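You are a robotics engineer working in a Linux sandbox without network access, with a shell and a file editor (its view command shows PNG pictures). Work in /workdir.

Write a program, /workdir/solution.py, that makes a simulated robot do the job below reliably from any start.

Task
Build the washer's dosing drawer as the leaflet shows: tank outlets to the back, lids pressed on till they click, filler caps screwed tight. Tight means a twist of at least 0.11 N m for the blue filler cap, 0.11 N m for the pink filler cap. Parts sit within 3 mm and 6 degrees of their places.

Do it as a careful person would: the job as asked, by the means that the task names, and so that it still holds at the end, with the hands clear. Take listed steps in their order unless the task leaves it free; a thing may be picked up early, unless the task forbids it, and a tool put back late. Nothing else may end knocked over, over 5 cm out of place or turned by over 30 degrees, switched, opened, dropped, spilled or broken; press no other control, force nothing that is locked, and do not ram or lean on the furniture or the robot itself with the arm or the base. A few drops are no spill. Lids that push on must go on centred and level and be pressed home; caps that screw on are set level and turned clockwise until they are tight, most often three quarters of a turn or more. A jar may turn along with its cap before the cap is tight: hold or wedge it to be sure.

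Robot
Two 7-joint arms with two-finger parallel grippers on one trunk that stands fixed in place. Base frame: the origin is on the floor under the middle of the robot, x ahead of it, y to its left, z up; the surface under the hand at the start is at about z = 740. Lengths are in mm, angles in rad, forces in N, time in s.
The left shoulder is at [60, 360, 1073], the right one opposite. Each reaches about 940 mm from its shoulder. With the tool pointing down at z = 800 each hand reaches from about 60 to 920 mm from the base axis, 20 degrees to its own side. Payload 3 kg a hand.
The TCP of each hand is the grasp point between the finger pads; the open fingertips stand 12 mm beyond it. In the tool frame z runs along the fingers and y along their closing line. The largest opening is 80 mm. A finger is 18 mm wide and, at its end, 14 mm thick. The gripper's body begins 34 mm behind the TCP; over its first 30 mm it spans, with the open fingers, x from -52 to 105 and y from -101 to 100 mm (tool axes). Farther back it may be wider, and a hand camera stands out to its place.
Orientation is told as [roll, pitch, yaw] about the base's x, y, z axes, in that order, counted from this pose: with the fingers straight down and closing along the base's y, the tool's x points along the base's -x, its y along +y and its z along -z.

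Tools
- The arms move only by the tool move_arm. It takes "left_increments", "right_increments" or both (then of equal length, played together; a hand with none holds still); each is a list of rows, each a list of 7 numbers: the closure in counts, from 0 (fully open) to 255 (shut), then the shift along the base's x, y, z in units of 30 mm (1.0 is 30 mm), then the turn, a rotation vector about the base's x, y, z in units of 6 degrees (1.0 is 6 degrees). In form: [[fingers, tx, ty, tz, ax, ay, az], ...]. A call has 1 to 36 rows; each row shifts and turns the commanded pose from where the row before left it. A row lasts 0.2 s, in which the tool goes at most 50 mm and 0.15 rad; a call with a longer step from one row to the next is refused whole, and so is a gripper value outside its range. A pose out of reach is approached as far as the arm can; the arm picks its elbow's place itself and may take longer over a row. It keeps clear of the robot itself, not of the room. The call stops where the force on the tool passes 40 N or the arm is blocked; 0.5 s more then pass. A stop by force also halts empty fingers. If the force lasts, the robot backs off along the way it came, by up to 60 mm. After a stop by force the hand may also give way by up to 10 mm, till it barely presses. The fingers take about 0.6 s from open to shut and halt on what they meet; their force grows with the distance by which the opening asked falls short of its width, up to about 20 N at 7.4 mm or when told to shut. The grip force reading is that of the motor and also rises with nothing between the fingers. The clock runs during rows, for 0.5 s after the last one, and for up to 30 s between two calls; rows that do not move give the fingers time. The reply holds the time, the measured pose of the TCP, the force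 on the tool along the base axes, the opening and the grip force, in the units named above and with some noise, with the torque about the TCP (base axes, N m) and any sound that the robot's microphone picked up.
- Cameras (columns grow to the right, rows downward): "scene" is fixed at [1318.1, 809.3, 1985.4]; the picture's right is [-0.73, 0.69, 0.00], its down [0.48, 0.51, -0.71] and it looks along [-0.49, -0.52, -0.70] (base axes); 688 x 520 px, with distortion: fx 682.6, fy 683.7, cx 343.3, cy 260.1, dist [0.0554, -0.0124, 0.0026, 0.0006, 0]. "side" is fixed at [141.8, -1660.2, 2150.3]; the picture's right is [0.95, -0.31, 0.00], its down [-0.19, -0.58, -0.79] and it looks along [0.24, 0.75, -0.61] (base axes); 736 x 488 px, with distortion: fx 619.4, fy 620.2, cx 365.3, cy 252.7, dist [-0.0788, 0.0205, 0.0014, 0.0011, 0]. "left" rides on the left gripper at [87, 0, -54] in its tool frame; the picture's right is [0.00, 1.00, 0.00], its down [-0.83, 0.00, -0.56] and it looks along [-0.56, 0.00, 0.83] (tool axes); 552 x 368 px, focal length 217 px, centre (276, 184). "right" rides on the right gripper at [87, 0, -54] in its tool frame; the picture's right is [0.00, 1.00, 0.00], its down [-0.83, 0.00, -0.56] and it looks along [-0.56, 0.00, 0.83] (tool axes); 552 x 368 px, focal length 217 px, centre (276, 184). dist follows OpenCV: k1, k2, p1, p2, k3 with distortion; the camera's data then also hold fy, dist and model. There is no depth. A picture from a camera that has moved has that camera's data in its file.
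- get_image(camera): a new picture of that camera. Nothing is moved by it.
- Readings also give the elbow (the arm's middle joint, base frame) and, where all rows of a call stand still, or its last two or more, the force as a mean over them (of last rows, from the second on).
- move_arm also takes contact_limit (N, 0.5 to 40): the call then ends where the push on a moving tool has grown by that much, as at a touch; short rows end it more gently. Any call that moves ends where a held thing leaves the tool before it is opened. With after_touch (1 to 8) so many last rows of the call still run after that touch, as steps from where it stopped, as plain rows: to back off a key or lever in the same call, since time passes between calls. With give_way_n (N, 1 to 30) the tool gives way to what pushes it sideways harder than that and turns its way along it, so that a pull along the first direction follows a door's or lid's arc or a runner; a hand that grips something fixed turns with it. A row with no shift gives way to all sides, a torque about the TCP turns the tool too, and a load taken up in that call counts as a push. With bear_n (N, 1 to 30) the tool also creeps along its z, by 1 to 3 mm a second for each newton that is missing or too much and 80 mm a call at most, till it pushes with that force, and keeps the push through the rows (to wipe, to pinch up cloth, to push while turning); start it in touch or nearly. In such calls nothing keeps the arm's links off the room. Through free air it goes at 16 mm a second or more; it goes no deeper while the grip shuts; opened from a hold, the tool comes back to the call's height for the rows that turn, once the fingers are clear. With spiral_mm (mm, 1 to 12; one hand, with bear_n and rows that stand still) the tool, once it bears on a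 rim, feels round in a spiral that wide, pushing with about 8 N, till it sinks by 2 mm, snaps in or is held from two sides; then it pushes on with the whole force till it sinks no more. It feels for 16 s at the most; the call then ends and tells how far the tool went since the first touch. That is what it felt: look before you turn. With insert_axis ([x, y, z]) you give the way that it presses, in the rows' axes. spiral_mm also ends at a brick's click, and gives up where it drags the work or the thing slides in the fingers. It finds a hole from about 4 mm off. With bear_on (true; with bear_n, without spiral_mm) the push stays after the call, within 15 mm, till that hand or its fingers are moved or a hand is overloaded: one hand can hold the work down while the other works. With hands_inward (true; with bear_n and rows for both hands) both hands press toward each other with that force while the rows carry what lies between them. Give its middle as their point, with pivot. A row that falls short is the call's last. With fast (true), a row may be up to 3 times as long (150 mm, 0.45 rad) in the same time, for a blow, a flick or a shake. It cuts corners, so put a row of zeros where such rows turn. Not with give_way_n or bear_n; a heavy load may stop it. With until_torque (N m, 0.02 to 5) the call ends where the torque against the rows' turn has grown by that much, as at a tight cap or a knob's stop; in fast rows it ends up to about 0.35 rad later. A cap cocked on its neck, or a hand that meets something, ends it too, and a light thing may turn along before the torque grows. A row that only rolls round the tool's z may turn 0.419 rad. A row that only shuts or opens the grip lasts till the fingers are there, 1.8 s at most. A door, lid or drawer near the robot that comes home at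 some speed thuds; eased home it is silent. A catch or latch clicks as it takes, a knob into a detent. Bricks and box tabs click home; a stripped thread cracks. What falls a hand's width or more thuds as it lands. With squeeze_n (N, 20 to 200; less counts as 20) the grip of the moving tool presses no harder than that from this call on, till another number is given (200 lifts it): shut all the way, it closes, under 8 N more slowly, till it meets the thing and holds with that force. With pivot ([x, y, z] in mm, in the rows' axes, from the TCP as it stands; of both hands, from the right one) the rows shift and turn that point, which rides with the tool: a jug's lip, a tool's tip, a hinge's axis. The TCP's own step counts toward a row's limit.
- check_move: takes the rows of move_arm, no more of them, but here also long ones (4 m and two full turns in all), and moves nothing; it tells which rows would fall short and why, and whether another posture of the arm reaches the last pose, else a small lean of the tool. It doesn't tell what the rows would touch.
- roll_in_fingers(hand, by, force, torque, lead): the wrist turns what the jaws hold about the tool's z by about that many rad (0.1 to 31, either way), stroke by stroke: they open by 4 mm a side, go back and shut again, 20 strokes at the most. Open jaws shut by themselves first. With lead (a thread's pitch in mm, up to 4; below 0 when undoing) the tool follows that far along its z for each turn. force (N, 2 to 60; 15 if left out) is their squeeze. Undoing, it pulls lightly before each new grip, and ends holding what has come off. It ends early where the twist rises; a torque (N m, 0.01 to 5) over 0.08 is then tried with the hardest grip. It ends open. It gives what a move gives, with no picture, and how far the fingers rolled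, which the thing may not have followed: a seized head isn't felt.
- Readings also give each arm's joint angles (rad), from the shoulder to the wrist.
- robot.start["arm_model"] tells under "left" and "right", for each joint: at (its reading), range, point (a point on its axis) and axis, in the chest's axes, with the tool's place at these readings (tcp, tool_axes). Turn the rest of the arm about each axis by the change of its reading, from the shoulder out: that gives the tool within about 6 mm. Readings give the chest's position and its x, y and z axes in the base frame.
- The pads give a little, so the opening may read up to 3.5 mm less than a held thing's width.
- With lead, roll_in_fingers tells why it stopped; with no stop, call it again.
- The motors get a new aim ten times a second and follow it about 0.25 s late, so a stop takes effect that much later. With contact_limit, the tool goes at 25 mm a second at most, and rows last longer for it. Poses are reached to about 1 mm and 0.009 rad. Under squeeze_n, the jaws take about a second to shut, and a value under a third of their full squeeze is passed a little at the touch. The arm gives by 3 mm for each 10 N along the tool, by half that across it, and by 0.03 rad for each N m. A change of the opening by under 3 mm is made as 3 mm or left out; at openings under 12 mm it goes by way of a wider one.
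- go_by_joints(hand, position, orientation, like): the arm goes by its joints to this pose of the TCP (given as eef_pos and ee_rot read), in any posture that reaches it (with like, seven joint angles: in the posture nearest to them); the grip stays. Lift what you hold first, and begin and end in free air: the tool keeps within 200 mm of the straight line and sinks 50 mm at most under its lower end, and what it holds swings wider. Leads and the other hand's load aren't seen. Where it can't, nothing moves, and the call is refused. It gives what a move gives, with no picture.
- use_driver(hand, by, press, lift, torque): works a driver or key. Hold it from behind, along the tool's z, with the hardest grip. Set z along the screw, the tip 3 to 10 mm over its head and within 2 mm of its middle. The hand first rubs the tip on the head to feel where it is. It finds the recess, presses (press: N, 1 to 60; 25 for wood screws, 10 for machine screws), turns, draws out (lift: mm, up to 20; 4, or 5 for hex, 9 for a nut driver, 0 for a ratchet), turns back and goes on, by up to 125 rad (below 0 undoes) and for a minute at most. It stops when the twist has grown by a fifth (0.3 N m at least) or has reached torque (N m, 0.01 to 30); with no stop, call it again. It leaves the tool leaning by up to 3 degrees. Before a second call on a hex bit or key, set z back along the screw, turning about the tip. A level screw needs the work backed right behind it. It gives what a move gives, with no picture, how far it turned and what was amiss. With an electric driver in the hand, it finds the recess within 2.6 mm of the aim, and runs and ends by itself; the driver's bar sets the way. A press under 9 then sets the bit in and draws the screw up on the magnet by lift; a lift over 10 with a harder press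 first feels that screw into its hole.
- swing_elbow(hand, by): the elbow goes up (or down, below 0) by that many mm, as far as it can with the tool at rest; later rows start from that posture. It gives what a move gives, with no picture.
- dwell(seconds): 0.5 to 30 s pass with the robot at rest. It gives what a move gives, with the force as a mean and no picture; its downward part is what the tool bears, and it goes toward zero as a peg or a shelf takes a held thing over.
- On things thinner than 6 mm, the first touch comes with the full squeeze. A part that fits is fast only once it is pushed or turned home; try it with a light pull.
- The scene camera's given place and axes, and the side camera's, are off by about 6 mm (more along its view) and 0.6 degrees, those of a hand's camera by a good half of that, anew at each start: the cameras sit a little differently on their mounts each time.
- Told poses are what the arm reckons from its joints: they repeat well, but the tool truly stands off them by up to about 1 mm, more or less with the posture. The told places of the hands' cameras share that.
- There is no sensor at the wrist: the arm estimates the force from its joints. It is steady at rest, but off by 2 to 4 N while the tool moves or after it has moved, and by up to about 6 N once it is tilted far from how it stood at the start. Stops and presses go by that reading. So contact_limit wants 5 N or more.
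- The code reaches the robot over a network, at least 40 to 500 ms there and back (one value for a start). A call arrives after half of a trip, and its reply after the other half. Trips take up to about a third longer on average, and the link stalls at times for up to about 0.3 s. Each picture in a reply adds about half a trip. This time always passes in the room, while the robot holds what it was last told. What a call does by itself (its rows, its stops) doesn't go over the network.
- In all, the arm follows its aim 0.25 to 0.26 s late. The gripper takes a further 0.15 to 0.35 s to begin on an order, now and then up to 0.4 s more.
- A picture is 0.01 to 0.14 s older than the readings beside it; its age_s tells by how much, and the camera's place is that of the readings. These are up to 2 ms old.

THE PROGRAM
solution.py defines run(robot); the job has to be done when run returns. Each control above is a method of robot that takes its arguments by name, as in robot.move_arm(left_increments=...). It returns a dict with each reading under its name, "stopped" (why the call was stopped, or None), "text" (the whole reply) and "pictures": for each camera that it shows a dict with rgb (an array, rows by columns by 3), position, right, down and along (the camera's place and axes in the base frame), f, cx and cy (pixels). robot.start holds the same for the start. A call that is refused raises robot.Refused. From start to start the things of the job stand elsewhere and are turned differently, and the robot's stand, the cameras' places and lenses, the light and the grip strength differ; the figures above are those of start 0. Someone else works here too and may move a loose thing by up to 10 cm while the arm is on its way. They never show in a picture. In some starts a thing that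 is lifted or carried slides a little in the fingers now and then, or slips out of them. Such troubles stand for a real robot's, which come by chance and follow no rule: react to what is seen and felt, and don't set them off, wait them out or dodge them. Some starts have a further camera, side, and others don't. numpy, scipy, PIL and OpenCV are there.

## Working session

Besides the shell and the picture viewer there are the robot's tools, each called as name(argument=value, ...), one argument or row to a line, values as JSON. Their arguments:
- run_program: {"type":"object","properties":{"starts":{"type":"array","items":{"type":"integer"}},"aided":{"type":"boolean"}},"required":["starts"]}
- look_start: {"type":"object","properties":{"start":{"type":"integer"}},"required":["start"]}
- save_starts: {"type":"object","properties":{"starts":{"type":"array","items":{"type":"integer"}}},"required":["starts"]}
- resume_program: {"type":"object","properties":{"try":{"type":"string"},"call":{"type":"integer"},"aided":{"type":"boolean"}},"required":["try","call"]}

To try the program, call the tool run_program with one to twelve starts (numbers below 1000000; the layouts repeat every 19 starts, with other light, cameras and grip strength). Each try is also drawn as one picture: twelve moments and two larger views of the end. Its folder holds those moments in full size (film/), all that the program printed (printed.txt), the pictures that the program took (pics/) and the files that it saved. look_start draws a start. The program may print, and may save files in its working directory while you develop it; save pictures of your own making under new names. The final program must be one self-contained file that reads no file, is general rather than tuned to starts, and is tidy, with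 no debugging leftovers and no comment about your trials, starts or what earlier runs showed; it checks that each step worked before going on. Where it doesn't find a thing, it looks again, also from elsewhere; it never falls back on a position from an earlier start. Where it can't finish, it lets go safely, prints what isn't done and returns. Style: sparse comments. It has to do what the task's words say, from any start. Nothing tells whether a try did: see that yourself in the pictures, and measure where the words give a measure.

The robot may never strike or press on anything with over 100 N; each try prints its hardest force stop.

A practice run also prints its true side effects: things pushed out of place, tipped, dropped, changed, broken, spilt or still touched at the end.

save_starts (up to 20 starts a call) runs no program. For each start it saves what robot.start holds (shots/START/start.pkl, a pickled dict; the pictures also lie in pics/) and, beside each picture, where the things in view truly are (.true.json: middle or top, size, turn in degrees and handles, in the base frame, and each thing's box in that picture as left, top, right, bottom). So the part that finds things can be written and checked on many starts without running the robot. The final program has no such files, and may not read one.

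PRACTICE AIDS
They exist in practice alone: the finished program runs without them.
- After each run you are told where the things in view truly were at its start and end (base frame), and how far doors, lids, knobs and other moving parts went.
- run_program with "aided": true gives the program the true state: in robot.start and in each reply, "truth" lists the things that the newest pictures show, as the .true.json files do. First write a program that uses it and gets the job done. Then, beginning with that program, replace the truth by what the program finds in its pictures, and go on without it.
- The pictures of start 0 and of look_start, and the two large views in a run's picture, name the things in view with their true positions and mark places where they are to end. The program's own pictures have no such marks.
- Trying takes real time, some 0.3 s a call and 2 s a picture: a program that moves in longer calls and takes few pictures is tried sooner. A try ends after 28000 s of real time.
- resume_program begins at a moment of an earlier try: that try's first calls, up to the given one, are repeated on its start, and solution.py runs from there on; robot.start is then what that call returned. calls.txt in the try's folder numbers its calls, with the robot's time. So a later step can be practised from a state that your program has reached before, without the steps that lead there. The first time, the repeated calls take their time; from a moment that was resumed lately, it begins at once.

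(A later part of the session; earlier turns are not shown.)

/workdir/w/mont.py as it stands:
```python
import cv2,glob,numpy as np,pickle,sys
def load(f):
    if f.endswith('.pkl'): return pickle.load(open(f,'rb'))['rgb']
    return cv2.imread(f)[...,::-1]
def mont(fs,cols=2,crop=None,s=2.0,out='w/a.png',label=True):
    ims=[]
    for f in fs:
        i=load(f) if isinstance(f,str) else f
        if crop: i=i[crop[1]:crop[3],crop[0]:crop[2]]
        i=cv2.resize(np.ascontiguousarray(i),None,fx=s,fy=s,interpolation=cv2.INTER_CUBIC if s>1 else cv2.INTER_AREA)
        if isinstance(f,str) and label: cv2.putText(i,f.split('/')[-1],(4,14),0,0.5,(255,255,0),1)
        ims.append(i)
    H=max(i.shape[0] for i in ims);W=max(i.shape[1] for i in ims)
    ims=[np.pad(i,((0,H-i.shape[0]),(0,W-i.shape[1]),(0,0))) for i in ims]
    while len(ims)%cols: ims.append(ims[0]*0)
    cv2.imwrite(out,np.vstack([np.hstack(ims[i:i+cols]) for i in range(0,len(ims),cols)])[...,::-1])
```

```bash
cd /workdir/w; wc -l src/*.py; cat build.sh; cat src/a_model.py
```

```text
  202 src/a_model.py
  296 src/b_vision.py
  116 src/c_hand.py
  395 src/d_job.py
 1009 total
#!/bin/bash
cd /workdir
python3 - "$@" <<'PY'
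import glob,sys
s='\n\n'.join(open(f).read() for f in sorted(glob.glob('/workdir/w/src/[a-z]_*.py')))
if 'final' not in sys.argv:
    s+=open('/workdir/w/hooks.py').read()
    for a in sys.argv[1:]: s+='\n'+open(a).read()
compile(s,'solution.py','exec'); open('/workdir/solution.py','w').write(s); print(len(s.splitlines()),'lines')
PY
"""Builds the washer's dosing drawer with two arms, guided by the hand cameras.

Lengths are in mm and angles in degrees. A pose is a 4 x 4 matrix. A part's frame has its origin
in the middle of its underside, x across and y to the back. A hand's frame has its origin at the
TCP, y along the closing line and z up the fingers.
"""
import itertools

import cv2
import numpy as np
from numpy.linalg import inv, norm
from scipy.spatial.transform import Rotation

TABLE = 740.0
TRAY = TABLE + 4


class Trouble(Exception):
    """A step went wrong and may be tried again."""


def frame(x=0.0, y=0.0, z=0.0, yaw=0.0, pitch=0.0, roll=0.0):
    pose = np.eye(4)
    pose[:3, :3] = Rotation.from_euler('xyz', [roll, pitch, yaw], degrees=True).as_matrix()
    pose[:3, 3] = x, y, z
    return pose


def twist(step):
    pose = frame(*step[:3])
    pose[:3, :3] = Rotation.from_rotvec(step[3:], degrees=True).as_matrix()
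    return pose


def untwist(pose):
    return np.r_[pose[:3, 3], Rotation.from_matrix(pose[:3, :3]).as_rotvec(degrees=True)]


def carry(pose, points):
    return points @ pose[:3, :3].T + pose[:3, 3]


def heading(pose):
    return np.degrees(np.arctan2(pose[1, 0] - pose[0, 1], pose[0, 0] + pose[1, 1]))


def wrap(angle, middle=0.0):
    return (angle - middle + 180) % 360 - 180 + middle


def ramp(value, low, high):
    return np.clip((value - low) / (high - low), 0, 1)


def spread(low, high, gap):
    count = max(1, round((high - low) / gap))
    return low + (high - low) * (np.arange(count) + 0.5) / count


# ---------------------------------------------------------------- shapes

PALE, DARK, BLUE, PINK, YELLOW, TEAL, ANY = range(7)


class Shape:
    """Boxes (x0, x1, y0, y1, z0, z1, colour) and upright drums (x, y, r, bore, z0, z1, colour)."""

    def __init__(self, boxes=(), drums=(), turns=1):
        self.boxes = np.array(boxes, float).reshape(-1, 7)
        self.drums = np.array(drums, float).reshape(-1, 7)
        self.spans = np.sort(self.boxes[:, :6].reshape(-1, 3, 2))
        self.turns = turns
        self.points = self.skin = None

    def sampled(self):
        if self.points is None:
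            self.points, self.tangents = self._edges()
            self.skin, self.normals, self.colours = self._skin()
            self.radius = norm(self.skin[:, :2], axis=1).max()
            self.height = self.points[:, 2].max()
        return self

    def _edges(self):
        points, tangents = [np.zeros((0, 3))], [np.zeros((0, 3))]
        for span, a in itertools.product(self.spans, range(3)):
            along, u, v = np.roll(np.eye(3), -a, axis=0)
            for i, j in itertools.product(span[(a + 1) % 3], span[(a + 2) % 3]):
                line = np.outer(spread(*span[a], 2.5), along) + i * u + j * v
                filled = sum(self.distance(line + 0.1 * (p * u + q * v)) <= 0
                             for p in (-1, 1) for q in (-1, 1))
                points.append(line[filled % 2 == 1])
                tangents.append(np.tile(along, (len(points[-1]), 1)))
        for x, y, r, bore, z0, z1, _ in self.drums:
            for size, z in itertools.product({r, bore} - {0}, (z0, z1)):
                a = spread(0, 2 * np.pi, 1.7 / size)
                points.append(np.c_[x + size * np.cos(a), y + size * np.sin(a), z + 0 * a])
                tangents.append(np.c_[-np.sin(a), np.cos(a), 0 * a])
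        return np.vstack(points), np.vstack(tangents)

    def _skin(self):
        patches = []
        for span, colour in zip(self.spans, self.boxes[:, 6]):
            for a, side in itertools.product(range(3), (0, 1)):
                axes = [[span[b, side]] if b == a else spread(*span[b], 6) for b in range(3)]
                grid = np.array(list(itertools.product(*axes)))
                patches.append((grid, np.eye(3)[a] * (2 * side - 1), colour))
        for x, y, r, bore, z0, z1, colour in self.drums:
            a = spread(0, 2 * np.pi, min(0.5, 4 / r))
            out = np.c_[np.cos(a), np.sin(a), 0 * a]
            patches += [((x, y, z) + r * out, out, colour) for z in spread(z0, z1, 5)]
            for size in spread(bore, r, 4):
                patches += [((x, y, z0) + size * out, (0, 0, -1), colour),
                            ((x, y, z1) + size * out, (0, 0, 1), colour)]
        rows = np.vstack([np.c_[p, np.broadcast_to(n, p.shape), np.full(len(p), c)] for p, n, c in patches])
        rows = rows[self.distance(rows[:, :3] + 0.1 * rows[:, 3:6]) > 0]
        return rows[:, :3], rows[:, 3:6], rows[:, 6].astype(int)

    def distance(self, points):
        """How far each point lies outside the shape; below zero inside."""
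        gaps = [np.full(len(points), np.inf)]
        outs = [np.maximum(span[:, 0] - points, points - span[:, 1]) for span in self.spans]
        for x, y, r, bore, z0, z1, _ in self.drums:
            out = norm(points[:, :2] - (x, y), axis=1)
            outs.append(np.c_[np.maximum(out - r, bore - out if bore else -r),
                              np.maximum(z0 - points[:, 2], points[:, 2] - z1)])
        gaps += [norm(out.clip(0), axis=1) + out.max(1).clip(None, 0) for out in outs]
        return np.min(gaps, axis=0)

    def outline(self, eye):
        """Edge points and their tangents, with the flanks of the drums as seen from the eye."""
        points, tangents = [self.sampled().points], [self.tangents]
        for x, y, r, _, z0, z1, _ in self.drums:
            way = eye[:2] - (x, y)
            half = np.arccos(r / max(r, norm(way)))
            z = spread(z0, z1, 2)
            for a in np.arctan2(way[1], way[0]) + np.array([-half, half]):
                points.append(np.c_[x + r * np.cos(a) + 0 * z, y + r * np.sin(a) + 0 * z, z])
                tangents.append(np.tile([0, 0, 1.0], (len(z), 1)))
        return np.vstack(points), np.vstack(tangents)

    def hides(self, points, eye, grow=-0.15):
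        ray = eye - points
        ray[np.abs(ray) < 1e-9] = 1e-9
        hit = np.zeros(len(points), bool)
        for span in self.spans:
            a, b = (span[:, 0] - grow - points) / ray, (span[:, 1] + grow - points) / ray
            hit |= np.minimum(a, b).max(1).clip(0) < np.maximum(a, b).min(1).clip(None, 1)
        for x, y, r, bore, z0, z1, _ in self.drums:
            a, b = (z0 - grow - points[:, 2]) / ray[:, 2], (z1 + grow - points[:, 2]) / ray[:, 2]
            first, last = np.minimum(a, b).clip(0), np.maximum(a, b).clip(None, 1)
            start, way = points[:, :2] - (x, y), ray[:, :2]
            nearest = np.clip(-(start * way).sum(1) / (way * way).sum(1), first, last)
            out = [norm(start + way * t[:, None], axis=1) for t in (nearest, first, last)]
            hit |= (first < last) & (out[0] < r + grow) & (np.maximum(out[1], out[2]) > bore - grow - (bore == 0))
        return hit


def pair(*boxes):
    return [b for box in boxes for b in (box, (-box[0], -box[1], *box[2:]))]


def joined(members):
    boxes = [b + np.r_[np.repeat(at, 2), 0] for shape, at in members for b in shape.boxes]
    drums = [d + (at[0], at[1], 0, 0, at[2], at[2], 0) for shape, at in members for d in shape.drums]
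    return Shape(boxes, drums)


def tank_shape(colour):
    return Shape([(-27, 27, -65, 65, 0, 4, colour), (-24.4, 24.4, -65, -62.4, 4, 60, colour),
                  (-24.4, 24.4, 62.4, 65, 4, 60, colour), *pair((24.4, 27, -65, 65, 4, 60, colour)),
                  (-5.5, 5.5, 65, 80, 6, 16, ANY)],
                 [(0, -32, 3, 0, 4, 50.8, ANY), (0, 36, 12, 8.4, 4, 22.8, ANY)])


def lid_shape(colour):
    return Shape([(-27, 27, -65, 65, 3.6, 13.6, colour)], [(0, 0, 11.8, 9, 13.6, 22.4, ANY)], turns=2)


def cap_shape(colour):
    return Shape(drums=[(0, 0, 16, 0, 0, 12.6, colour), (0, 0, 14.8, 0, 1, 13.8, colour)], turns=0)


def finger_shape(opening):
    y = opening / 2
    return Shape([(-x, x, s * y, s * (y + thick), z0, z1, ANY) for s in (-1, 1)
                  for x, thick, z0, z1 in ((9, 14, -12, 6), (10, 19, 6, 14), (11, 26, 14, 34))])


TUB = Shape([(-92, 92, -69, 69, 0, 5, PALE), (-88.6, 88.6, -69, -65.6, 5, 36, PALE),
             (-53, 53, 65.6, 69, 5, 36, PALE),
             *pair((88.6, 92, -69, 69, 5, 36, PALE), (30, 33.2, -65.6, 65.6, 5, 36, PALE),
                   (69, 88.6, 65.6, 69, 5, 36, PALE), (24, 30, -26.4, -22.5, 5, 34, PALE),
                   (24, 30, -15.5, -11.5, 5, 34, PALE), (45, 48.4, -77, -69, 0, 34, PALE),
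                   (63.4, 67, -77, -69, 0, 34, PALE), (45, 67, -80.6, -77, 0, 34, PALE)),
             (-83, -38.7, -57.7, 57.7, 5, 5.4, BLUE), (38.7, 83, -57.7, 57.7, 5, 5.4, PINK)],
            [(0, 42, 8, 4, 5, 21, PALE)])
FLAP = Shape([(-29.5, 29.5, -3, 3, 0, 48, TEAL)], turns=2)
FLOAT = Shape(drums=[(0, 0, 13, 3.7, 1.6, 14.3, YELLOW), (0, 0, 11.4, 5.4, 0, 15.9, YELLOW)], turns=0)
TUBE = Shape(drums=[(0, 0, 8, 0, 1.6, 46.4, DARK), (0, 0, 6.4, 0, 0, 48, DARK)], turns=0)
FRONT = Shape([(-97.7, 97.7, -7, 7, 0, 68, PALE), (-45, 45, -17.7, -7, 0, 12.6, PALE),
               *pair((49.2, 63.2, 7, 18.2, 35, 40, PALE), (49.2, 63.2, 12, 18.2, 11, 35, PALE))])
PALM = Shape([(-105, 52, -101, 101, 34, 110, ANY)])
```

```bash
cd /workdir/w; cat src/b_vision.py
```

```text
# ---------------------------------------------------------------- seeing

ON_TABLE = np.array([1, 1, 0.02, 0.02, 0.02, 1])
HUES = {BLUE: (148, 0.10, 0.22), PINK: (32, 0.02, 0.10), YELLOW: (-54, 0.15, 0.35), TEAL: (177, 0.12, 0.3)}


def sample(picture, pixels, how=cv2.INTER_LINEAR):
    return cv2.remap(picture, pixels.astype(np.float32), None, how)


class View:
    """A hand camera's picture, with the place it was taken from."""

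    def __init__(self, picture, hand):
        axes = np.column_stack([picture['right'], picture['down'], picture['along']])
        self.told = frame(*picture['position'])
        self.told[:3, :3] = Rotation.from_matrix(axes).as_matrix()
        self.hand, self.tool = hand, hand.pose
        self.fingers = finger_shape(hand.opening)
        self.focus, self.centre = picture['f'], np.array([picture['cx'], picture['cy']]) - 0.5
        self.rgb = np.asarray(picture['rgb'])
        self.limit = np.array([self.rgb.shape[1] - 4, self.rgb.shape[0] * 0.92])
        levels = self.rgb.astype(np.float32)
        self.slopes = [cv2.Sobel(levels, -1, 1, 0) / 8, cv2.Sobel(levels, -1, 0, 1) / 8]
        self.faint = 1.2 + 0.02 * cv2.blur(levels.mean(2), (7, 7)) + 1.5 * np.median(norm(self.slopes[0], axis=2))
        self.colours = self._colours(cv2.GaussianBlur(levels, (0, 0), 0.8))
        self.free = np.ones(self.rgb.shape[:2], np.float32)
        for span in self.fingers.spans:
            corners = np.array(list(itertools.product(*(span + (-1.5, 1.5)))))
            hull = cv2.convexHull(self.pixels(carry(inv(self.pose) @ self.tool, corners)).astype(np.int32))
            cv2.fillConvexPoly(self.free, hull, 0)
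        self.free[int(self.limit[1]):] = 0

    @property
    def pose(self):
        return self.told @ self.hand.mount

    @staticmethod
    def _colours(levels):
        """How well each pixel goes with each colour, once the colour cast is taken out."""
        red, green, blue = np.log(levels + 12).transpose(2, 0, 1)
        chroma = (red - (green + blue) / 2) + 0.866j * (blue - green)
        plain = chroma[(levels.min(2) > 70) & (levels.min(2) < 235) & (np.abs(chroma) < 0.22)]
        cast = np.median(plain.real) + 1j * np.median(plain.imag)
        for reach in (0.1, 0.06, 0.04):
            cast = np.append(plain[np.abs(plain - cast) < reach], cast).mean()
        chroma = chroma - cast
        burnt = ramp(levels.max(2), 243, 252) * ramp(levels.min(2), 185, 215)
        strength, bright = np.abs(chroma), levels.mean(2)
        maps = {PALE: ramp(strength, 0.16, 0.08), ANY: np.ones_like(bright)}
        around = cv2.medianBlur(bright.astype(np.uint8), 71) + 8.0
        maps[DARK] = ramp(bright / around, 0.95, 0.65) * ramp(strength, 0.25, 0.15)
        for colour, (hue, low, high) in HUES.items():
            off = np.abs(wrap(np.angle(chroma, deg=True) - hue))
            match = ramp(strength, low, high) * (ramp(off, 60, 30) if colour == PINK else ramp(off, 26, 13))
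            maps[colour] = np.maximum(match, burnt * (0.55 if colour == PINK else 0.3))
        return [maps[colour].astype(np.float32) for colour in range(ANY + 1)]

    def pixels(self, points):
        return points[..., :2] / points[..., 2:].clip(1) * self.focus + self.centre

    def visible(self, points, shape, pose, others):
        """Indices of those points of the shape that show in the picture."""
        uv = self.pixels(carry(inv(self.pose) @ pose, points))
        shown = np.flatnonzero(((uv > 3) & (uv < self.limit)).all(1))
        blocks = [(shape, pose, -0.15), (self.fingers, self.tool, 1.2)] + [(*other, 0.8) for other in others]
        for block, at, grow in blocks:
            eye = (inv(at) @ self.pose)[:3, 3]
            shown = shown[~block.hides(carry(inv(at) @ pose, points[shown]), eye, grow)]
        return shown

    def edges(self, shape, pose, others=()):
        """The edge points that show, their pixels and the edges' normals in the picture."""
        seen = inv(self.pose) @ pose
        points, tangents = shape.outline(inv(seen)[:3, 3])
        shown = self.visible(points, shape, pose, others)
        points, tangents = points[shown], tangents[shown]
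        uv = self.pixels(carry(seen, points))
        way = self.pixels(carry(seen, points + 0.1 * tangents)) - uv
        length = norm(way, axis=1)
        keep = length * carry(seen, points)[:, 2] > 0.03 * self.focus
        return points[keep], uv[keep], way[keep, ::-1] * (-1, 1) / length[keep, None]

    def profiles(self, uv, normals, offsets):
        """Steepness of the picture across each edge point, at the given offsets in pixels."""
        at = uv[:, None] + offsets[:, None] * normals[:, None]
        across, down = (sample(slope, at, cv2.INTER_CUBIC) for slope in self.slopes)
        nx, ny = normals.T[:, :, None, None]
        return (norm(across * nx + down * ny, axis=2) - 0.6 * norm(down * nx - across * ny, axis=2)).clip(0)

    def colour_match(self, shape, pose, others):
        """For each colour of the shape, how well its visible skin goes with it."""
        seen = inv(self.pose) @ pose
        facing = ((inv(seen)[:3, 3] - shape.sampled().skin) * shape.normals).sum(1) > 25
        shown = np.flatnonzero(facing & (shape.colours != ANY))
        shown = shown[self.visible(shape.skin[shown], shape, pose, others)]
        u, v = self.pixels(carry(seen, shape.skin[shown])).round().astype(int).T
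        colours = shape.colours[shown]
        return {c: self.colours[c][v, u][colours == c] for c in set(colours)}

    def plan(self, xs, ys, z):
        """Pixels of a level grid at height z."""
        grid = np.dstack([*np.meshgrid(xs, ys), np.full((len(ys), len(xs)), z)])
        return self.pixels(carry(inv(self.pose), grid))


class Edges:
    """A shape's edges in one view, with what the picture shows across each of them."""

    def __init__(self, view, shape, pose, others, reach):
        self.view = view
        points, uv, normals = view.edges(shape, pose, others)
        self.count = len(points)
        if not self.count:
            return
        seen = inv(view.pose) @ pose
        at = carry(seen, points)
        pull = view.focus / at[:, 2:] * np.c_[normals, -(normals * at[:, :2]).sum(1) / at[:, 2]]
        own = pull @ seen[:3, :3]
        self.by_part = np.c_[own, np.radians(np.cross(points, own))]
        self.by_camera = -np.c_[pull, np.radians(np.cross(at, pull))]
        offsets = np.arange(-reach - 0.5, reach + 0.6, 0.5)
        steep = view.profiles(uv, normals, offsets)
        before, here, after = steep[:, :-2], steep[:, 1:-1], steep[:, 2:]
        self.reach = reach
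        self.offsets = offsets[1:-1] + 0.25 * (after - before) / np.maximum(2 * here - before - after, 1e-6)
        faint = sample(view.faint, uv[:, None])
        self.peaks = np.where((here >= before) & (here > after), here ** 2 / (here ** 2 + faint ** 2), 0)

    def support(self, steps, blur):
        """For each step of the part, how much of its edges would lie on edges of the picture."""
        spread_out = self.peaks.copy()
        for shift in range(1, int(4 * blur) + 1):
            faded = self.peaks * np.exp(-0.125 * (shift / blur) ** 2)
            spread_out[:, shift:] = np.maximum(spread_out[:, shift:], faded[:, :-shift])
            spread_out[:, :-shift] = np.maximum(spread_out[:, :-shift], faded[:, shift:])
        columns = (2 * (steps @ self.by_part.T + self.reach)).round().astype(int)
        return spread_out[np.arange(self.count), columns.clip(0, spread_out.shape[1] - 1)].sum(1)

    def matches(self, expected, blur):
        """The offset of the nearest picture edge for each point, and how far to trust it."""
        trust = self.peaks / (1 + ((self.offsets - expected[:, None]) / blur) ** 2) ** 2
        best = np.arange(self.count), trust.argmax(1)
        return self.offsets[best], trust[best]


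def edges_in(views, shape, pose, others, reach):
    found = [Edges(view, shape, pose, others, reach) for view in views]
    return [edges for edges in found if edges.count >= 8]


def fit(shape, guess, views, slack, others=()):
    """The pose near the guess at which the shape's edges meet those of the pictures.

    slack holds the likely error of the guess along and about the shape's own axes.
    """
    pose, slack = guess, np.array(slack, float)
    if not shape.turns:
        slack[5] = 0.01
    dice = np.random.default_rng(0)
    sets = edges_in(views, shape, pose, others, 16)
    if not sets:
        return guess
    total = sum(edges.count for edges in sets)
    best = np.zeros((1, 6))
    for width, blur in ((1.0, 1.5), (0.35, 1.0), (0.12, 0.7)):
        steps = np.vstack([best, best[dice.integers(len(best), size=1200)]
                           + width * slack * dice.standard_normal((1200, 6))])
        score = sum(edges.support(steps, blur) for edges in sets) / total
        best = steps[np.argsort(0.002 * ((steps / slack) ** 2).sum(1) - score)[:12]]
    pose = pose @ twist(best[0])
    for blur in (1.5, 0.9):
        sets, step = edges_in(views, shape, pose, others, 4), np.zeros(6)
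        for _ in range(5):
            weight = np.diag(2 / slack ** 2)
            pull = -weight @ untwist(inv(guess) @ pose)
            for edges in sets:
                offsets, trust = edges.matches(edges.by_part @ step, blur)
                weight = weight + edges.by_part.T * trust @ edges.by_part
                pull = pull + edges.by_part.T @ (trust * offsets)
            step = np.linalg.solve(weight, pull)
        pose = pose @ twist(step)
    return pose


def likeness(shape, pose, views, others=(), blur=1.0):
    """From 0 to 1, how well the pictures bear out the shape at this pose."""
    sets = edges_in(views, shape, pose, others, 3)
    total = sum(edges.count for edges in sets)
    if total < 0.1 * len(shape.sampled().points) + 10:
        return 0.0
    lines = sum(edges.support(np.zeros((1, 6)), 0.6 * blur)[0] for edges in sets) / total
    shown = [view.colour_match(shape, pose, others) for view in views]
    hues = [np.concatenate([s[c] for s in shown if c in s]) for c in set().union(*shown)]
    if sum(map(len, hues)) < 6:
        return 0.0
    return lines * np.average([ramp(hue.mean(), -0.2, 0.7) for hue in hues], weights=[len(hue) ** 0.5 for hue in hues])


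def stencil(shape, rest):
    """What shows of a resting shape from above: rows of x, y, height, map, weight and edge angle."""
    eye = carry(inv(rest), np.array([[0, 0, 1e5]]))[0]
    points, tangents = shape.outline(eye)
    tangents = tangents @ rest[:3, :3].T
    keep = np.abs(tangents[:, 2]) < 0.3
    for aside in ((-1, -1, 0), (1, 1, 0), (1, -1, 0), (-1, 1, 0)):
        keep &= ~shape.hides(points, eye + 2e4 * np.array(aside) @ rest[:3, :3])
    lines = carry(rest, points[keep])
    rows = [np.c_[lines, np.full((len(lines), 2), (-1, 1 / len(lines))),
                  np.arctan2(tangents[keep, 1], tangents[keep, 0])]]
    keep = (shape.normals @ rest[2, :3] > 0.6) & (shape.colours != ANY) & ~shape.hides(shape.skin, eye)
    colours = set(shape.colours[keep])
    for colour in colours:
        patch = carry(rest, shape.skin[keep & (shape.colours == colour)])
        rows.append(np.c_[patch, np.full((len(patch), 3), (colour, 0.4 / len(patch) / len(colours), 0))])
    for i, block in enumerate(rows):
        rows[i] = block[np.random.default_rng(0).permutation(len(block))[:40 if i else 130]]
        rows[i][:, 4] *= len(block) / len(rows[i])
    rows = np.vstack(rows)
    rows[:, 2] = 4 * np.round((rows[:, 2] - rows[:, 2].max()) / 4) + rows[:, 2].max()
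    return rows


def scan(shape, rest, views, area, count=4):
    """Likely poses of a shape that rests like this somewhere in the area (x0, x1, y0, y1)."""
    rows = stencil(shape, rest)
    size = norm(rows[:, :2], axis=1).max()
    cell = 2 if size < 50 else 3
    rim = int(size / cell) + 2
    xs, ys = (np.arange(low - rim * cell, high + rim * cell, cell) for low, high in (area[:2], area[2:]))
    fine = [np.arange(len(a) * cell) + a[0] - (cell - 1) / 2 for a in (xs, ys)]
    maps = {}
    for z in set(rows[:, 2]):
        kinds = set(rows[rows[:, 2] == z, 3].astype(int))
        sums, cover = dict.fromkeys(kinds, 0), 0
        for view in views:
            uv = view.plan(xs, ys, z)
            free = sample(view.free, uv)
            cover = cover + free
            for kind in kinds:
                layer = sample(view.colours[kind], uv) if kind >= 0 else grain(view, view.plan(*fine, z), cell)
                sums[kind] = sums[kind] + free * layer
        maps.update({(z, kind): sums[kind] / np.maximum(cover, min(len(views), 1.6)) for kind in kinds})
    high, wide = len(ys) - 2 * rim, len(xs) - 2 * rim
    best, yaws = np.full((high, wide), -1, np.float32), np.zeros((high, wide))
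    turns = shape.turns if abs(rest[2, 2]) > 0.9 else 1
    for yaw in np.arange(0, 360 / turns, min(8, 90 * cell / size)) if turns else [0]:
        score = np.zeros((high, wide), np.float32)
        cells = (rows[:, :2] @ frame(yaw=yaw)[:2, :2].T / cell).round().astype(int) + rim
        for (i, j), (_, _, z, kind, weight, angle) in zip(cells, rows):
            layer = maps[z, kind][j:j + high, i:i + wide]
            if kind < 0:
                layer = (layer * np.complex64(-np.exp(-2j * (angle + np.radians(yaw))))).real
            score += np.float32(weight) * layer
        yaws[score > best] = yaw
        best = np.maximum(best, score)
    poses = []
    for _ in range(count):
        j, i = np.unravel_index(best.argmax(), best.shape)
        poses.append(frame(xs[i + rim], ys[j + rim], 0, yaws[j, i]) @ rest)
        cv2.circle(best, (int(i), int(j)), 6, -1, -1)
    return poses


def grain(view, uv, cell):
    """Edges on a level grid as complex numbers, whose angle is twice that of the edge's normal."""
    plan = sample(view.rgb, uv).astype(np.float32)
    across, along = cv2.Sobel(plan, -1, 1, 0) / 8, cv2.Sobel(plan, -1, 0, 1) / 8
    xx, yy, xy = ((a * b) @ np.ones(3, np.float32) for a, b in ((across, across), (along, along), (across, along)))
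    field = np.dstack([xx - yy, 2 * xy]) / (xx + yy + 2 * sample(view.faint, uv) ** 2 + 1)[..., None]
    field = cv2.resize(cv2.blur(field, (2 * cell - 3, 2 * cell - 3)), None, fx=1 / cell, fy=1 / cell,
                       interpolation=cv2.INTER_AREA)
    return field[..., 0] + 1j * field[..., 1]


def calibrate(hand, views, things, slack):
    """Finds how the camera really sits on the hand, from things seen from several sides."""
    loose = [slack, slack, slack, 0.1 * slack, 0.1 * slack, 0.4 * slack]
    weight = np.diag(np.r_[[0.05] * 3, [5] * 3, np.tile(0.01 / ON_TABLE ** 2 / (1, 1, 1e-2, 1, 1, 1), len(things))])
    pull = -weight[:, :6] @ untwist(hand.mount)
    used = 0
    for (k, (shape, pose)), view in itertools.product(enumerate(things), views):
        others = things[:k] + things[k + 1:]
        seen = fit(shape, pose, [view], loose, others)
        if likeness(shape, seen, [view], others) < 0.45:
            continue
        edges = Edges(view, shape, seen, others, 3)
        offsets, trust = edges.matches(np.zeros(edges.count), 0.9)
        rows = np.zeros((edges.count, len(pull)))
        rows[:, :6], rows[:, 6 * k + 6:6 * k + 12] = edges.by_camera, edges.by_part
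        weight += rows.T * trust @ rows
        pull += rows.T @ (trust * (offsets - edges.by_part @ untwist(inv(seen) @ pose)))
        used += 1
    steps = np.linalg.solve(weight, pull).reshape(-1, 6)
    hand.mount = hand.mount @ twist(steps[0])
    return [(shape, pose @ twist(step)) for (shape, pose), step in zip(things, steps[1:])], used
```

```bash
cd /workdir/w; cat src/c_hand.py; cat hooks.py; cat devlib.py
```

```text
# ---------------------------------------------------------------- moving

CAMERA = np.array([-87.0, 0.0, 54.0])
SIGHT = np.array([0.33, 0.0, -0.944])


def raised(pose, by):
    return frame(z=by) @ pose


def at_height(pose, z):
    return raised(pose, z - pose[2, 3])


class Hand:
    def __init__(self, robot, side):
        self.robot, self.side = robot, side
        self.sign = 1 if side == 'left' else -1
        start = robot.start
        self.shoulder = start['chest position'] + np.dot(start['arm_model'][side]['point'][0], start['chest axes'])
        self.mount = np.eye(4)
        self.closure = 0.0
        self.load = self.hold = self.origin = None
        self.note(start)
        self.goal = self.pose

    def note(self, reply):
        roll, pitch, yaw = np.degrees(reply[self.side + '_ee_rot'])
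        self.pose = frame(*reply[self.side + '_eef_pos'], yaw, pitch, roll)
        self.opening = reply[self.side + '_opening']
        self.force = np.array(reply[self.side + '_contact_force'])
        self.torque = np.array(reply[self.side + '_wrist_torque'])
        self.stopped = reply['stopped']
        self.heard = ' '.join(line for line in reply['text'].splitlines() if line.startswith('heard'))

    def free_yaw(self, pose):
        """The yaw at which the last joint is in the middle of its range."""
        way = pose[:3, 3] - self.shoulder
        return np.degrees(np.arctan2(way[1], way[0])) - 45 * self.sign

    def yaw(self, pose):
        return wrap(heading(pose), self.free_yaw(pose))

    def stretch(self, pose):
        """Distance from shoulder to wrist; the arm is straight at 719."""
        way = carry(pose, np.array([0, 0, 207])) - self.shoulder
        along = way @ pose[:3, 2]
        return np.hypot(along, norm(way - along * pose[:3, 2]) - 88)

    def reaches(self, pose):
        return 300 < self.stretch(pose) < 706 and abs(self.yaw(pose) - self.free_yaw(pose)) < 150

    def play(self, rows, **options):
        """Runs rows of (shift, turn); tells whether they ran to their end."""
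        for first in range(0, len(rows), 36):
            batch = rows[first:first + 36]
            scaled = [[self.closure, *(row[:3] / 30), *(row[3:] / 6)] for row in batch]
            self.note(self.robot.move_arm(**{self.side + '_increments': np.array(scaled).tolist()}, **options))
            if self.stopped:
                self.goal = self.pose
                return False
            for row in batch:
                place = self.goal[:3, 3] + row[:3]
                self.goal = twist(row) @ self.goal
                self.goal[:3, 3] = place
        return True

    def move(self, *path, stride=40, **options):
        """Goes straight from pose to pose, turning the way that the wrist allows."""
        poses = [self.goal]
        for target in path:
            ends = [np.r_[p[:3, 3], untwist(frame(yaw=-self.yaw(p)) @ p)[3:], self.yaw(p)] for p in (poses[-1], target)]
            way = ends[1] - ends[0]
            count = int(np.ceil(max(norm(way[:3]) / stride, (norm(way[3:6]) + abs(way[6])) / 8) - 0.002))
            for share in np.arange(1, count + 1) / max(count, 1):
                now = ends[0] + share * way
                poses.append(frame(*now[:3], now[6]) @ twist(np.r_[0, 0, 0, now[3:6]]))
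        rows = [np.r_[b[:3, 3] - a[:3, 3], untwist(b @ inv(a))[3:]] for a, b in zip(poses, poses[1:])]
        return self.play(rows, **options)

    def go(self, *path, stride=40, within=2.5):
        """Moves through free air and makes sure of arriving."""
        for _ in range(3):
            if not self.move(*path, stride=stride):
                raise Trouble(f'the {self.side} hand was stopped: {self.stopped}')
            miss = untwist(inv(path[-1]) @ self.pose)
            if norm(miss[:3]) < within and norm(miss[3:]) < 1.2:
                self.goal = self.goal @ twist(0.7 * miss)
                return
            self.goal, path = self.pose, path[-1:]
        raise Trouble(f'the {self.side} hand does not get there')

    def feel(self, target, force=8, stride=4):
        """Moves gently till it touches; tells whether the way was free."""
        return self.move(target, stride=stride, contact_limit=force)

    def wait(self, rows=3, **options):
        return self.play([np.zeros(6)] * rows, **options)

    def jaws(self, opening):
        self.closure = float(np.clip(255 * (1 - opening / 80), 0, 255))
        self.wait(1)

    def look(self):
        return View(self.robot.get_image(camera=self.side)['pictures'][self.side], self)

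    def aimed(self, point, distance, yaw):
        """A pose in reach from which the camera has the point in the middle of its free view."""
        for pitch in range(0, -45, -5):
            way = point - self.shoulder
            bearing = np.degrees(np.arctan2(way[1], way[0]))
            pose = frame(yaw=bearing, pitch=pitch) @ frame(yaw=yaw - bearing)
            pose[:3, 3] = point - carry(pose, CAMERA + distance * SIGHT)
            if self.stretch(pose) < 695:
                break
        return pose


# ======== development hooks ========
import pickle as _pk, time as _tm, traceback as _tb
np.set_printoptions(suppress=True,precision=1,linewidth=200)
_LOG=open('log.txt','w'); _N={'pic':0,'call':0,'t':0}; _TRUTH={}
def _log(*a): print('%4d'%_N['call'],*a,file=_LOG,flush=True)
def _P(T):
    if T is None: return 'None'
    r=untwist(frame(yaw=-heading(T))@T)[3:5]
    return '(%.1f %.1f %.1f y%.1f'%(*T[:3,3],heading(T))+(' t%.1f,%.1f)'%tuple(r) if norm(r)>.25 else ')')
def _wrap(cls,name,after):
    f=getattr(cls,name)
    def g(*a,**k):
        try: r=f(*a,**k)
        except Exception as e:
            if not getattr(e,'_seen',0): _log('!!',name,type(e).__name__,e); e._seen=1
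            raise
        after(r,*a,**k); return r
    setattr(cls,name,g)
class _Spy:
    def __init__(s,r): s._r=r
    def __getattr__(s,n):
        f=getattr(s._r,n)
        if not callable(f) or n=='Refused': return f
        def g(*a,**k):
            r=f(*a,**k); _N['call']+=1; _N['t']=r.get('t',_N['t'])
            if n=='get_image': _N['pic']+=1; _N['last']=r
            return r
        return g
def _look(v,h):
    v.n=_N['pic']; J=_N.get('job')
    _pk.dump(dict(pic=_N['last']['pictures'][h.side],truth=_N['last'].get('truth'),side=h.side,pose=h.pose,opening=h.opening,mount=h.mount,load=h.load and h.load.name,hold=h.hold,
       parts={p.name:(p.pose,p.seated) for p in J.parts}),open('v%03d.pkl'%v.n,'wb'))
    _log('   pic',v.n,h.side[0],_P(h.pose))
_wrap(Hand,'look',_look)
def _play(r,h,rows,**k):
    e=(h.pose-h.goal)[:3,3]
    if k or not r or h.heard or norm(e)>2.5: _log('   play',h.side[0],len(rows),list(k.values()) or '',_P(h.pose),*(('e',e) if r else ('STOP',h.stopped.split(': ')[-1][:22])),*(('F',h.force) if norm(h.force)>4.5 else ()),h.heard)
_wrap(Hand,'play',_play)
_wrap(Hand,'jaws',lambda r,h,o:o==0 and _log('   shut',h.opening,_P(h.pose)))
_lk=likeness; _LK=[]
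def likeness(*a,**k):
    r=_lk(*a,**k); _LK.append((r,a[1])); return r
def _find(r,J,part,views,*a,**k):
    s=sorted(_LK,key=lambda x:-x[0]); _LK.clear()
    far=[m for m,T in s if part.pose is not None and (norm((T-part.pose)[:3,3])>3 or (part.shape.turns==1 and abs(wrap(heading(T)-heading(part.pose)))>20))]
    _log('  find',part.name,bool(r),_P(part.pose),'%.2f/%.2f'%(s[0][0] if s else 0,far[0] if far else 0),[v.n for v in views])
_f0=Job.find
def _f1(J,part,views,*a,**k):
    st={p.name:(p.pose,p.seated) for p in J.parts}; mounts=[v.hand.mount for v in views]; _LK.clear()
    r=_f0(J,part,views,*a,**k); _find(r,J,part,views)
    _pk.dump(dict(part=part.name,views=[v.n for v in views],mounts=mounts,a=a,k=k,state=st,ok=r,pose=part.pose,call=_N['call']),_FIND); _FIND.flush(); return r
_FIND=open('finds.pkl','wb'); Job.find=_f1
_cal=calibrate
def calibrate(h,*a):
    r=_cal(h,*a); _LK.clear(); _log('  cal',h.side,np.round(untwist(h.mount),2).tolist(),r[1]); return r
_sight=Job.sight
def _s(J,h,part,*a,**k):
    _LK.clear(); t=J.tub.pose; r=_sight(J,h,part,*a,**k)
    _log('  sight',part.name,'seat',_P(r),'dtub',untwist(inv(t)@J.tub.pose)[[0,1,5]],[round(float(m),2) for m,_ in _LK[:1]]); _LK.clear(); return r
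Job.sight=_s
def _ih(r,J,h,*a,**k):
    d=lambda a,b:np.r_[(b-a)[:3,3],untwist(b@inv(a))[3:]]
    new=getattr(h,'_last',None) is not h.origin; h._last=h.origin
    _log('   inhand',_P(inv(h.hold)),'bias' if new else 'slide',d(inv(h.hold) if new else h.first_sight,r[0]),'%.2f'%r[1])
_wrap(Job,'in_hand',_ih)
_wrap(Job,'choose_grip',lambda r,J,h,p,*a,**k:_log('  grip',p.name,h.side[0],_P(r[0]),r[1:]))
for _n in ('mount','pick','place'):
    _wrap(Job,_n,(lambda n:lambda r,J,*a,**k:_log('' if n=='mount' else ' ',n,'ok',[x.name for x in a if isinstance(x,Part)],'t=%d'%_N['t']))(_n))
_init=Job.__init__
def _i(J,r): _N['job']=J; _init(J,r)
Job.__init__=_i
_run=run
def run(robot):
    t0=_tm.process_time()
    try: _run(_Spy(robot))
    except Exception: _log(' '.join(l.strip().split(', ',1)[-1] for l in _tb.format_exc().splitlines() if l.startswith('  File') and not l.endswith(' g')),_tb.format_exc().splitlines()[-1]); print(_tb.format_exc().splitlines()[-1])
    print('t',_N['t'],'calls',_N['call'],'pics',_N['pic'],'cpu',round(_tm.process_time()-t0))
import sys,glob,json,pickle,time,numpy as np,cv2
sys.path.insert(0,'/workdir/w')
from mont import mont
np.set_printoptions(suppress=True,precision=2,linewidth=200)
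def source(): return '\n\n'.join(open(f).read() for f in sorted(glob.glob('/workdir/w/src/[a-z]_*.py')))
for f in sorted(glob.glob('/workdir/w/src/[a-z]_*.py')): exec(compile(open(f).read(),f,'exec'))
SH={'drawer tub':(TUB,5.8),'blue tank':(tank_shape(BLUE),-7.5),'pink tank':(tank_shape(PINK),-7.5),'blue tank lid':(lid_shape(BLUE),0),'pink tank lid':(lid_shape(PINK),0),
 'blue filler cap':(cap_shape(BLUE),0),'pink filler cap':(cap_shape(PINK),0),'level float':(FLOAT,0),'filter tube':(TUBE,0),'gel flap':(FLAP,0),'drawer front':(FRONT,-.3)}
def truepose(t):
    return frame(*t['centre'][:2],t['foot_top_z'][0],t['yaw'])@frame(0,SH[t['name']][1])
def truths(k):
    th={}
    for f in glob.glob(f'/workdir/shots/{k}/pics/*.true.json'):
        for t in json.load(open(f))['things']:
            if t['name'] in SH: th[t['name'],tuple(t['centre'])]=t
    return [(t['name'],SH[t['name']][0],truepose(t)) for t in th.values()]
def draw(v,items,k=2,col=(0,255,0)):
    im=cv2.resize(v.rgb,None,fx=k,fy=k,interpolation=cv2.INTER_CUBIC)
    for sh,T in items:
        P,uv,n=v.edges(sh,T,[o for o in items if o[1] is not T])
        for u in (uv+.5)*k-.5: im[int(round(u[1])),int(round(u[0]))]=col; im[int(round(u[1])),int(round(u[0]))+1]=col
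    return im
class FakeRobot:
    start=pickle.load(open('/workdir/shots/0/start.pkl','rb'))
    class Refused(Exception): pass
def load(run,n):
    d=pickle.load(open(glob.glob(f'/workdir/runs/{run:03d}_*/v{n:03d}.pkl')[0],'rb'))
    J=Job(FakeRobot); h=J.hands[d['side']=='right']; h.pose=h.goal=d['pose']; h.opening=d['opening']; h.mount=d['mount']; h.hold=d['hold']
    for p in J.parts:
        p.pose,p.seated=d['parts'][p.name][:2]
        if p.name==d['load']: h.load=p
    J.d=d
    return J,h,View(d['pic'],h)
def P_(T):
    r=untwist(frame(yaw=-heading(T))@T)[3:5]
    return '(%.1f %.1f %.1f y%.1f'%(*T[:3,3],heading(T))+(' t%.1f,%.1f)'%tuple(r) if norm(r)>.25 else ')')
def shw(run,ns,crop=(130,60,420,340),k=2,cols=3,over=True):
    ims=[]
    for n in ns:
        J,h,v=load(run,n); im=draw(v,J.things() if over else [],k)
        if crop: im=im[crop[1]*k:crop[3]*k,crop[0]*k:crop[2]*k].copy()
        cv2.putText(im,str(n),(4,16),0,.6,(255,255,0),2); ims.append(im)
    mont(ims,cols,None,1,'/workdir/w/a.png')
```

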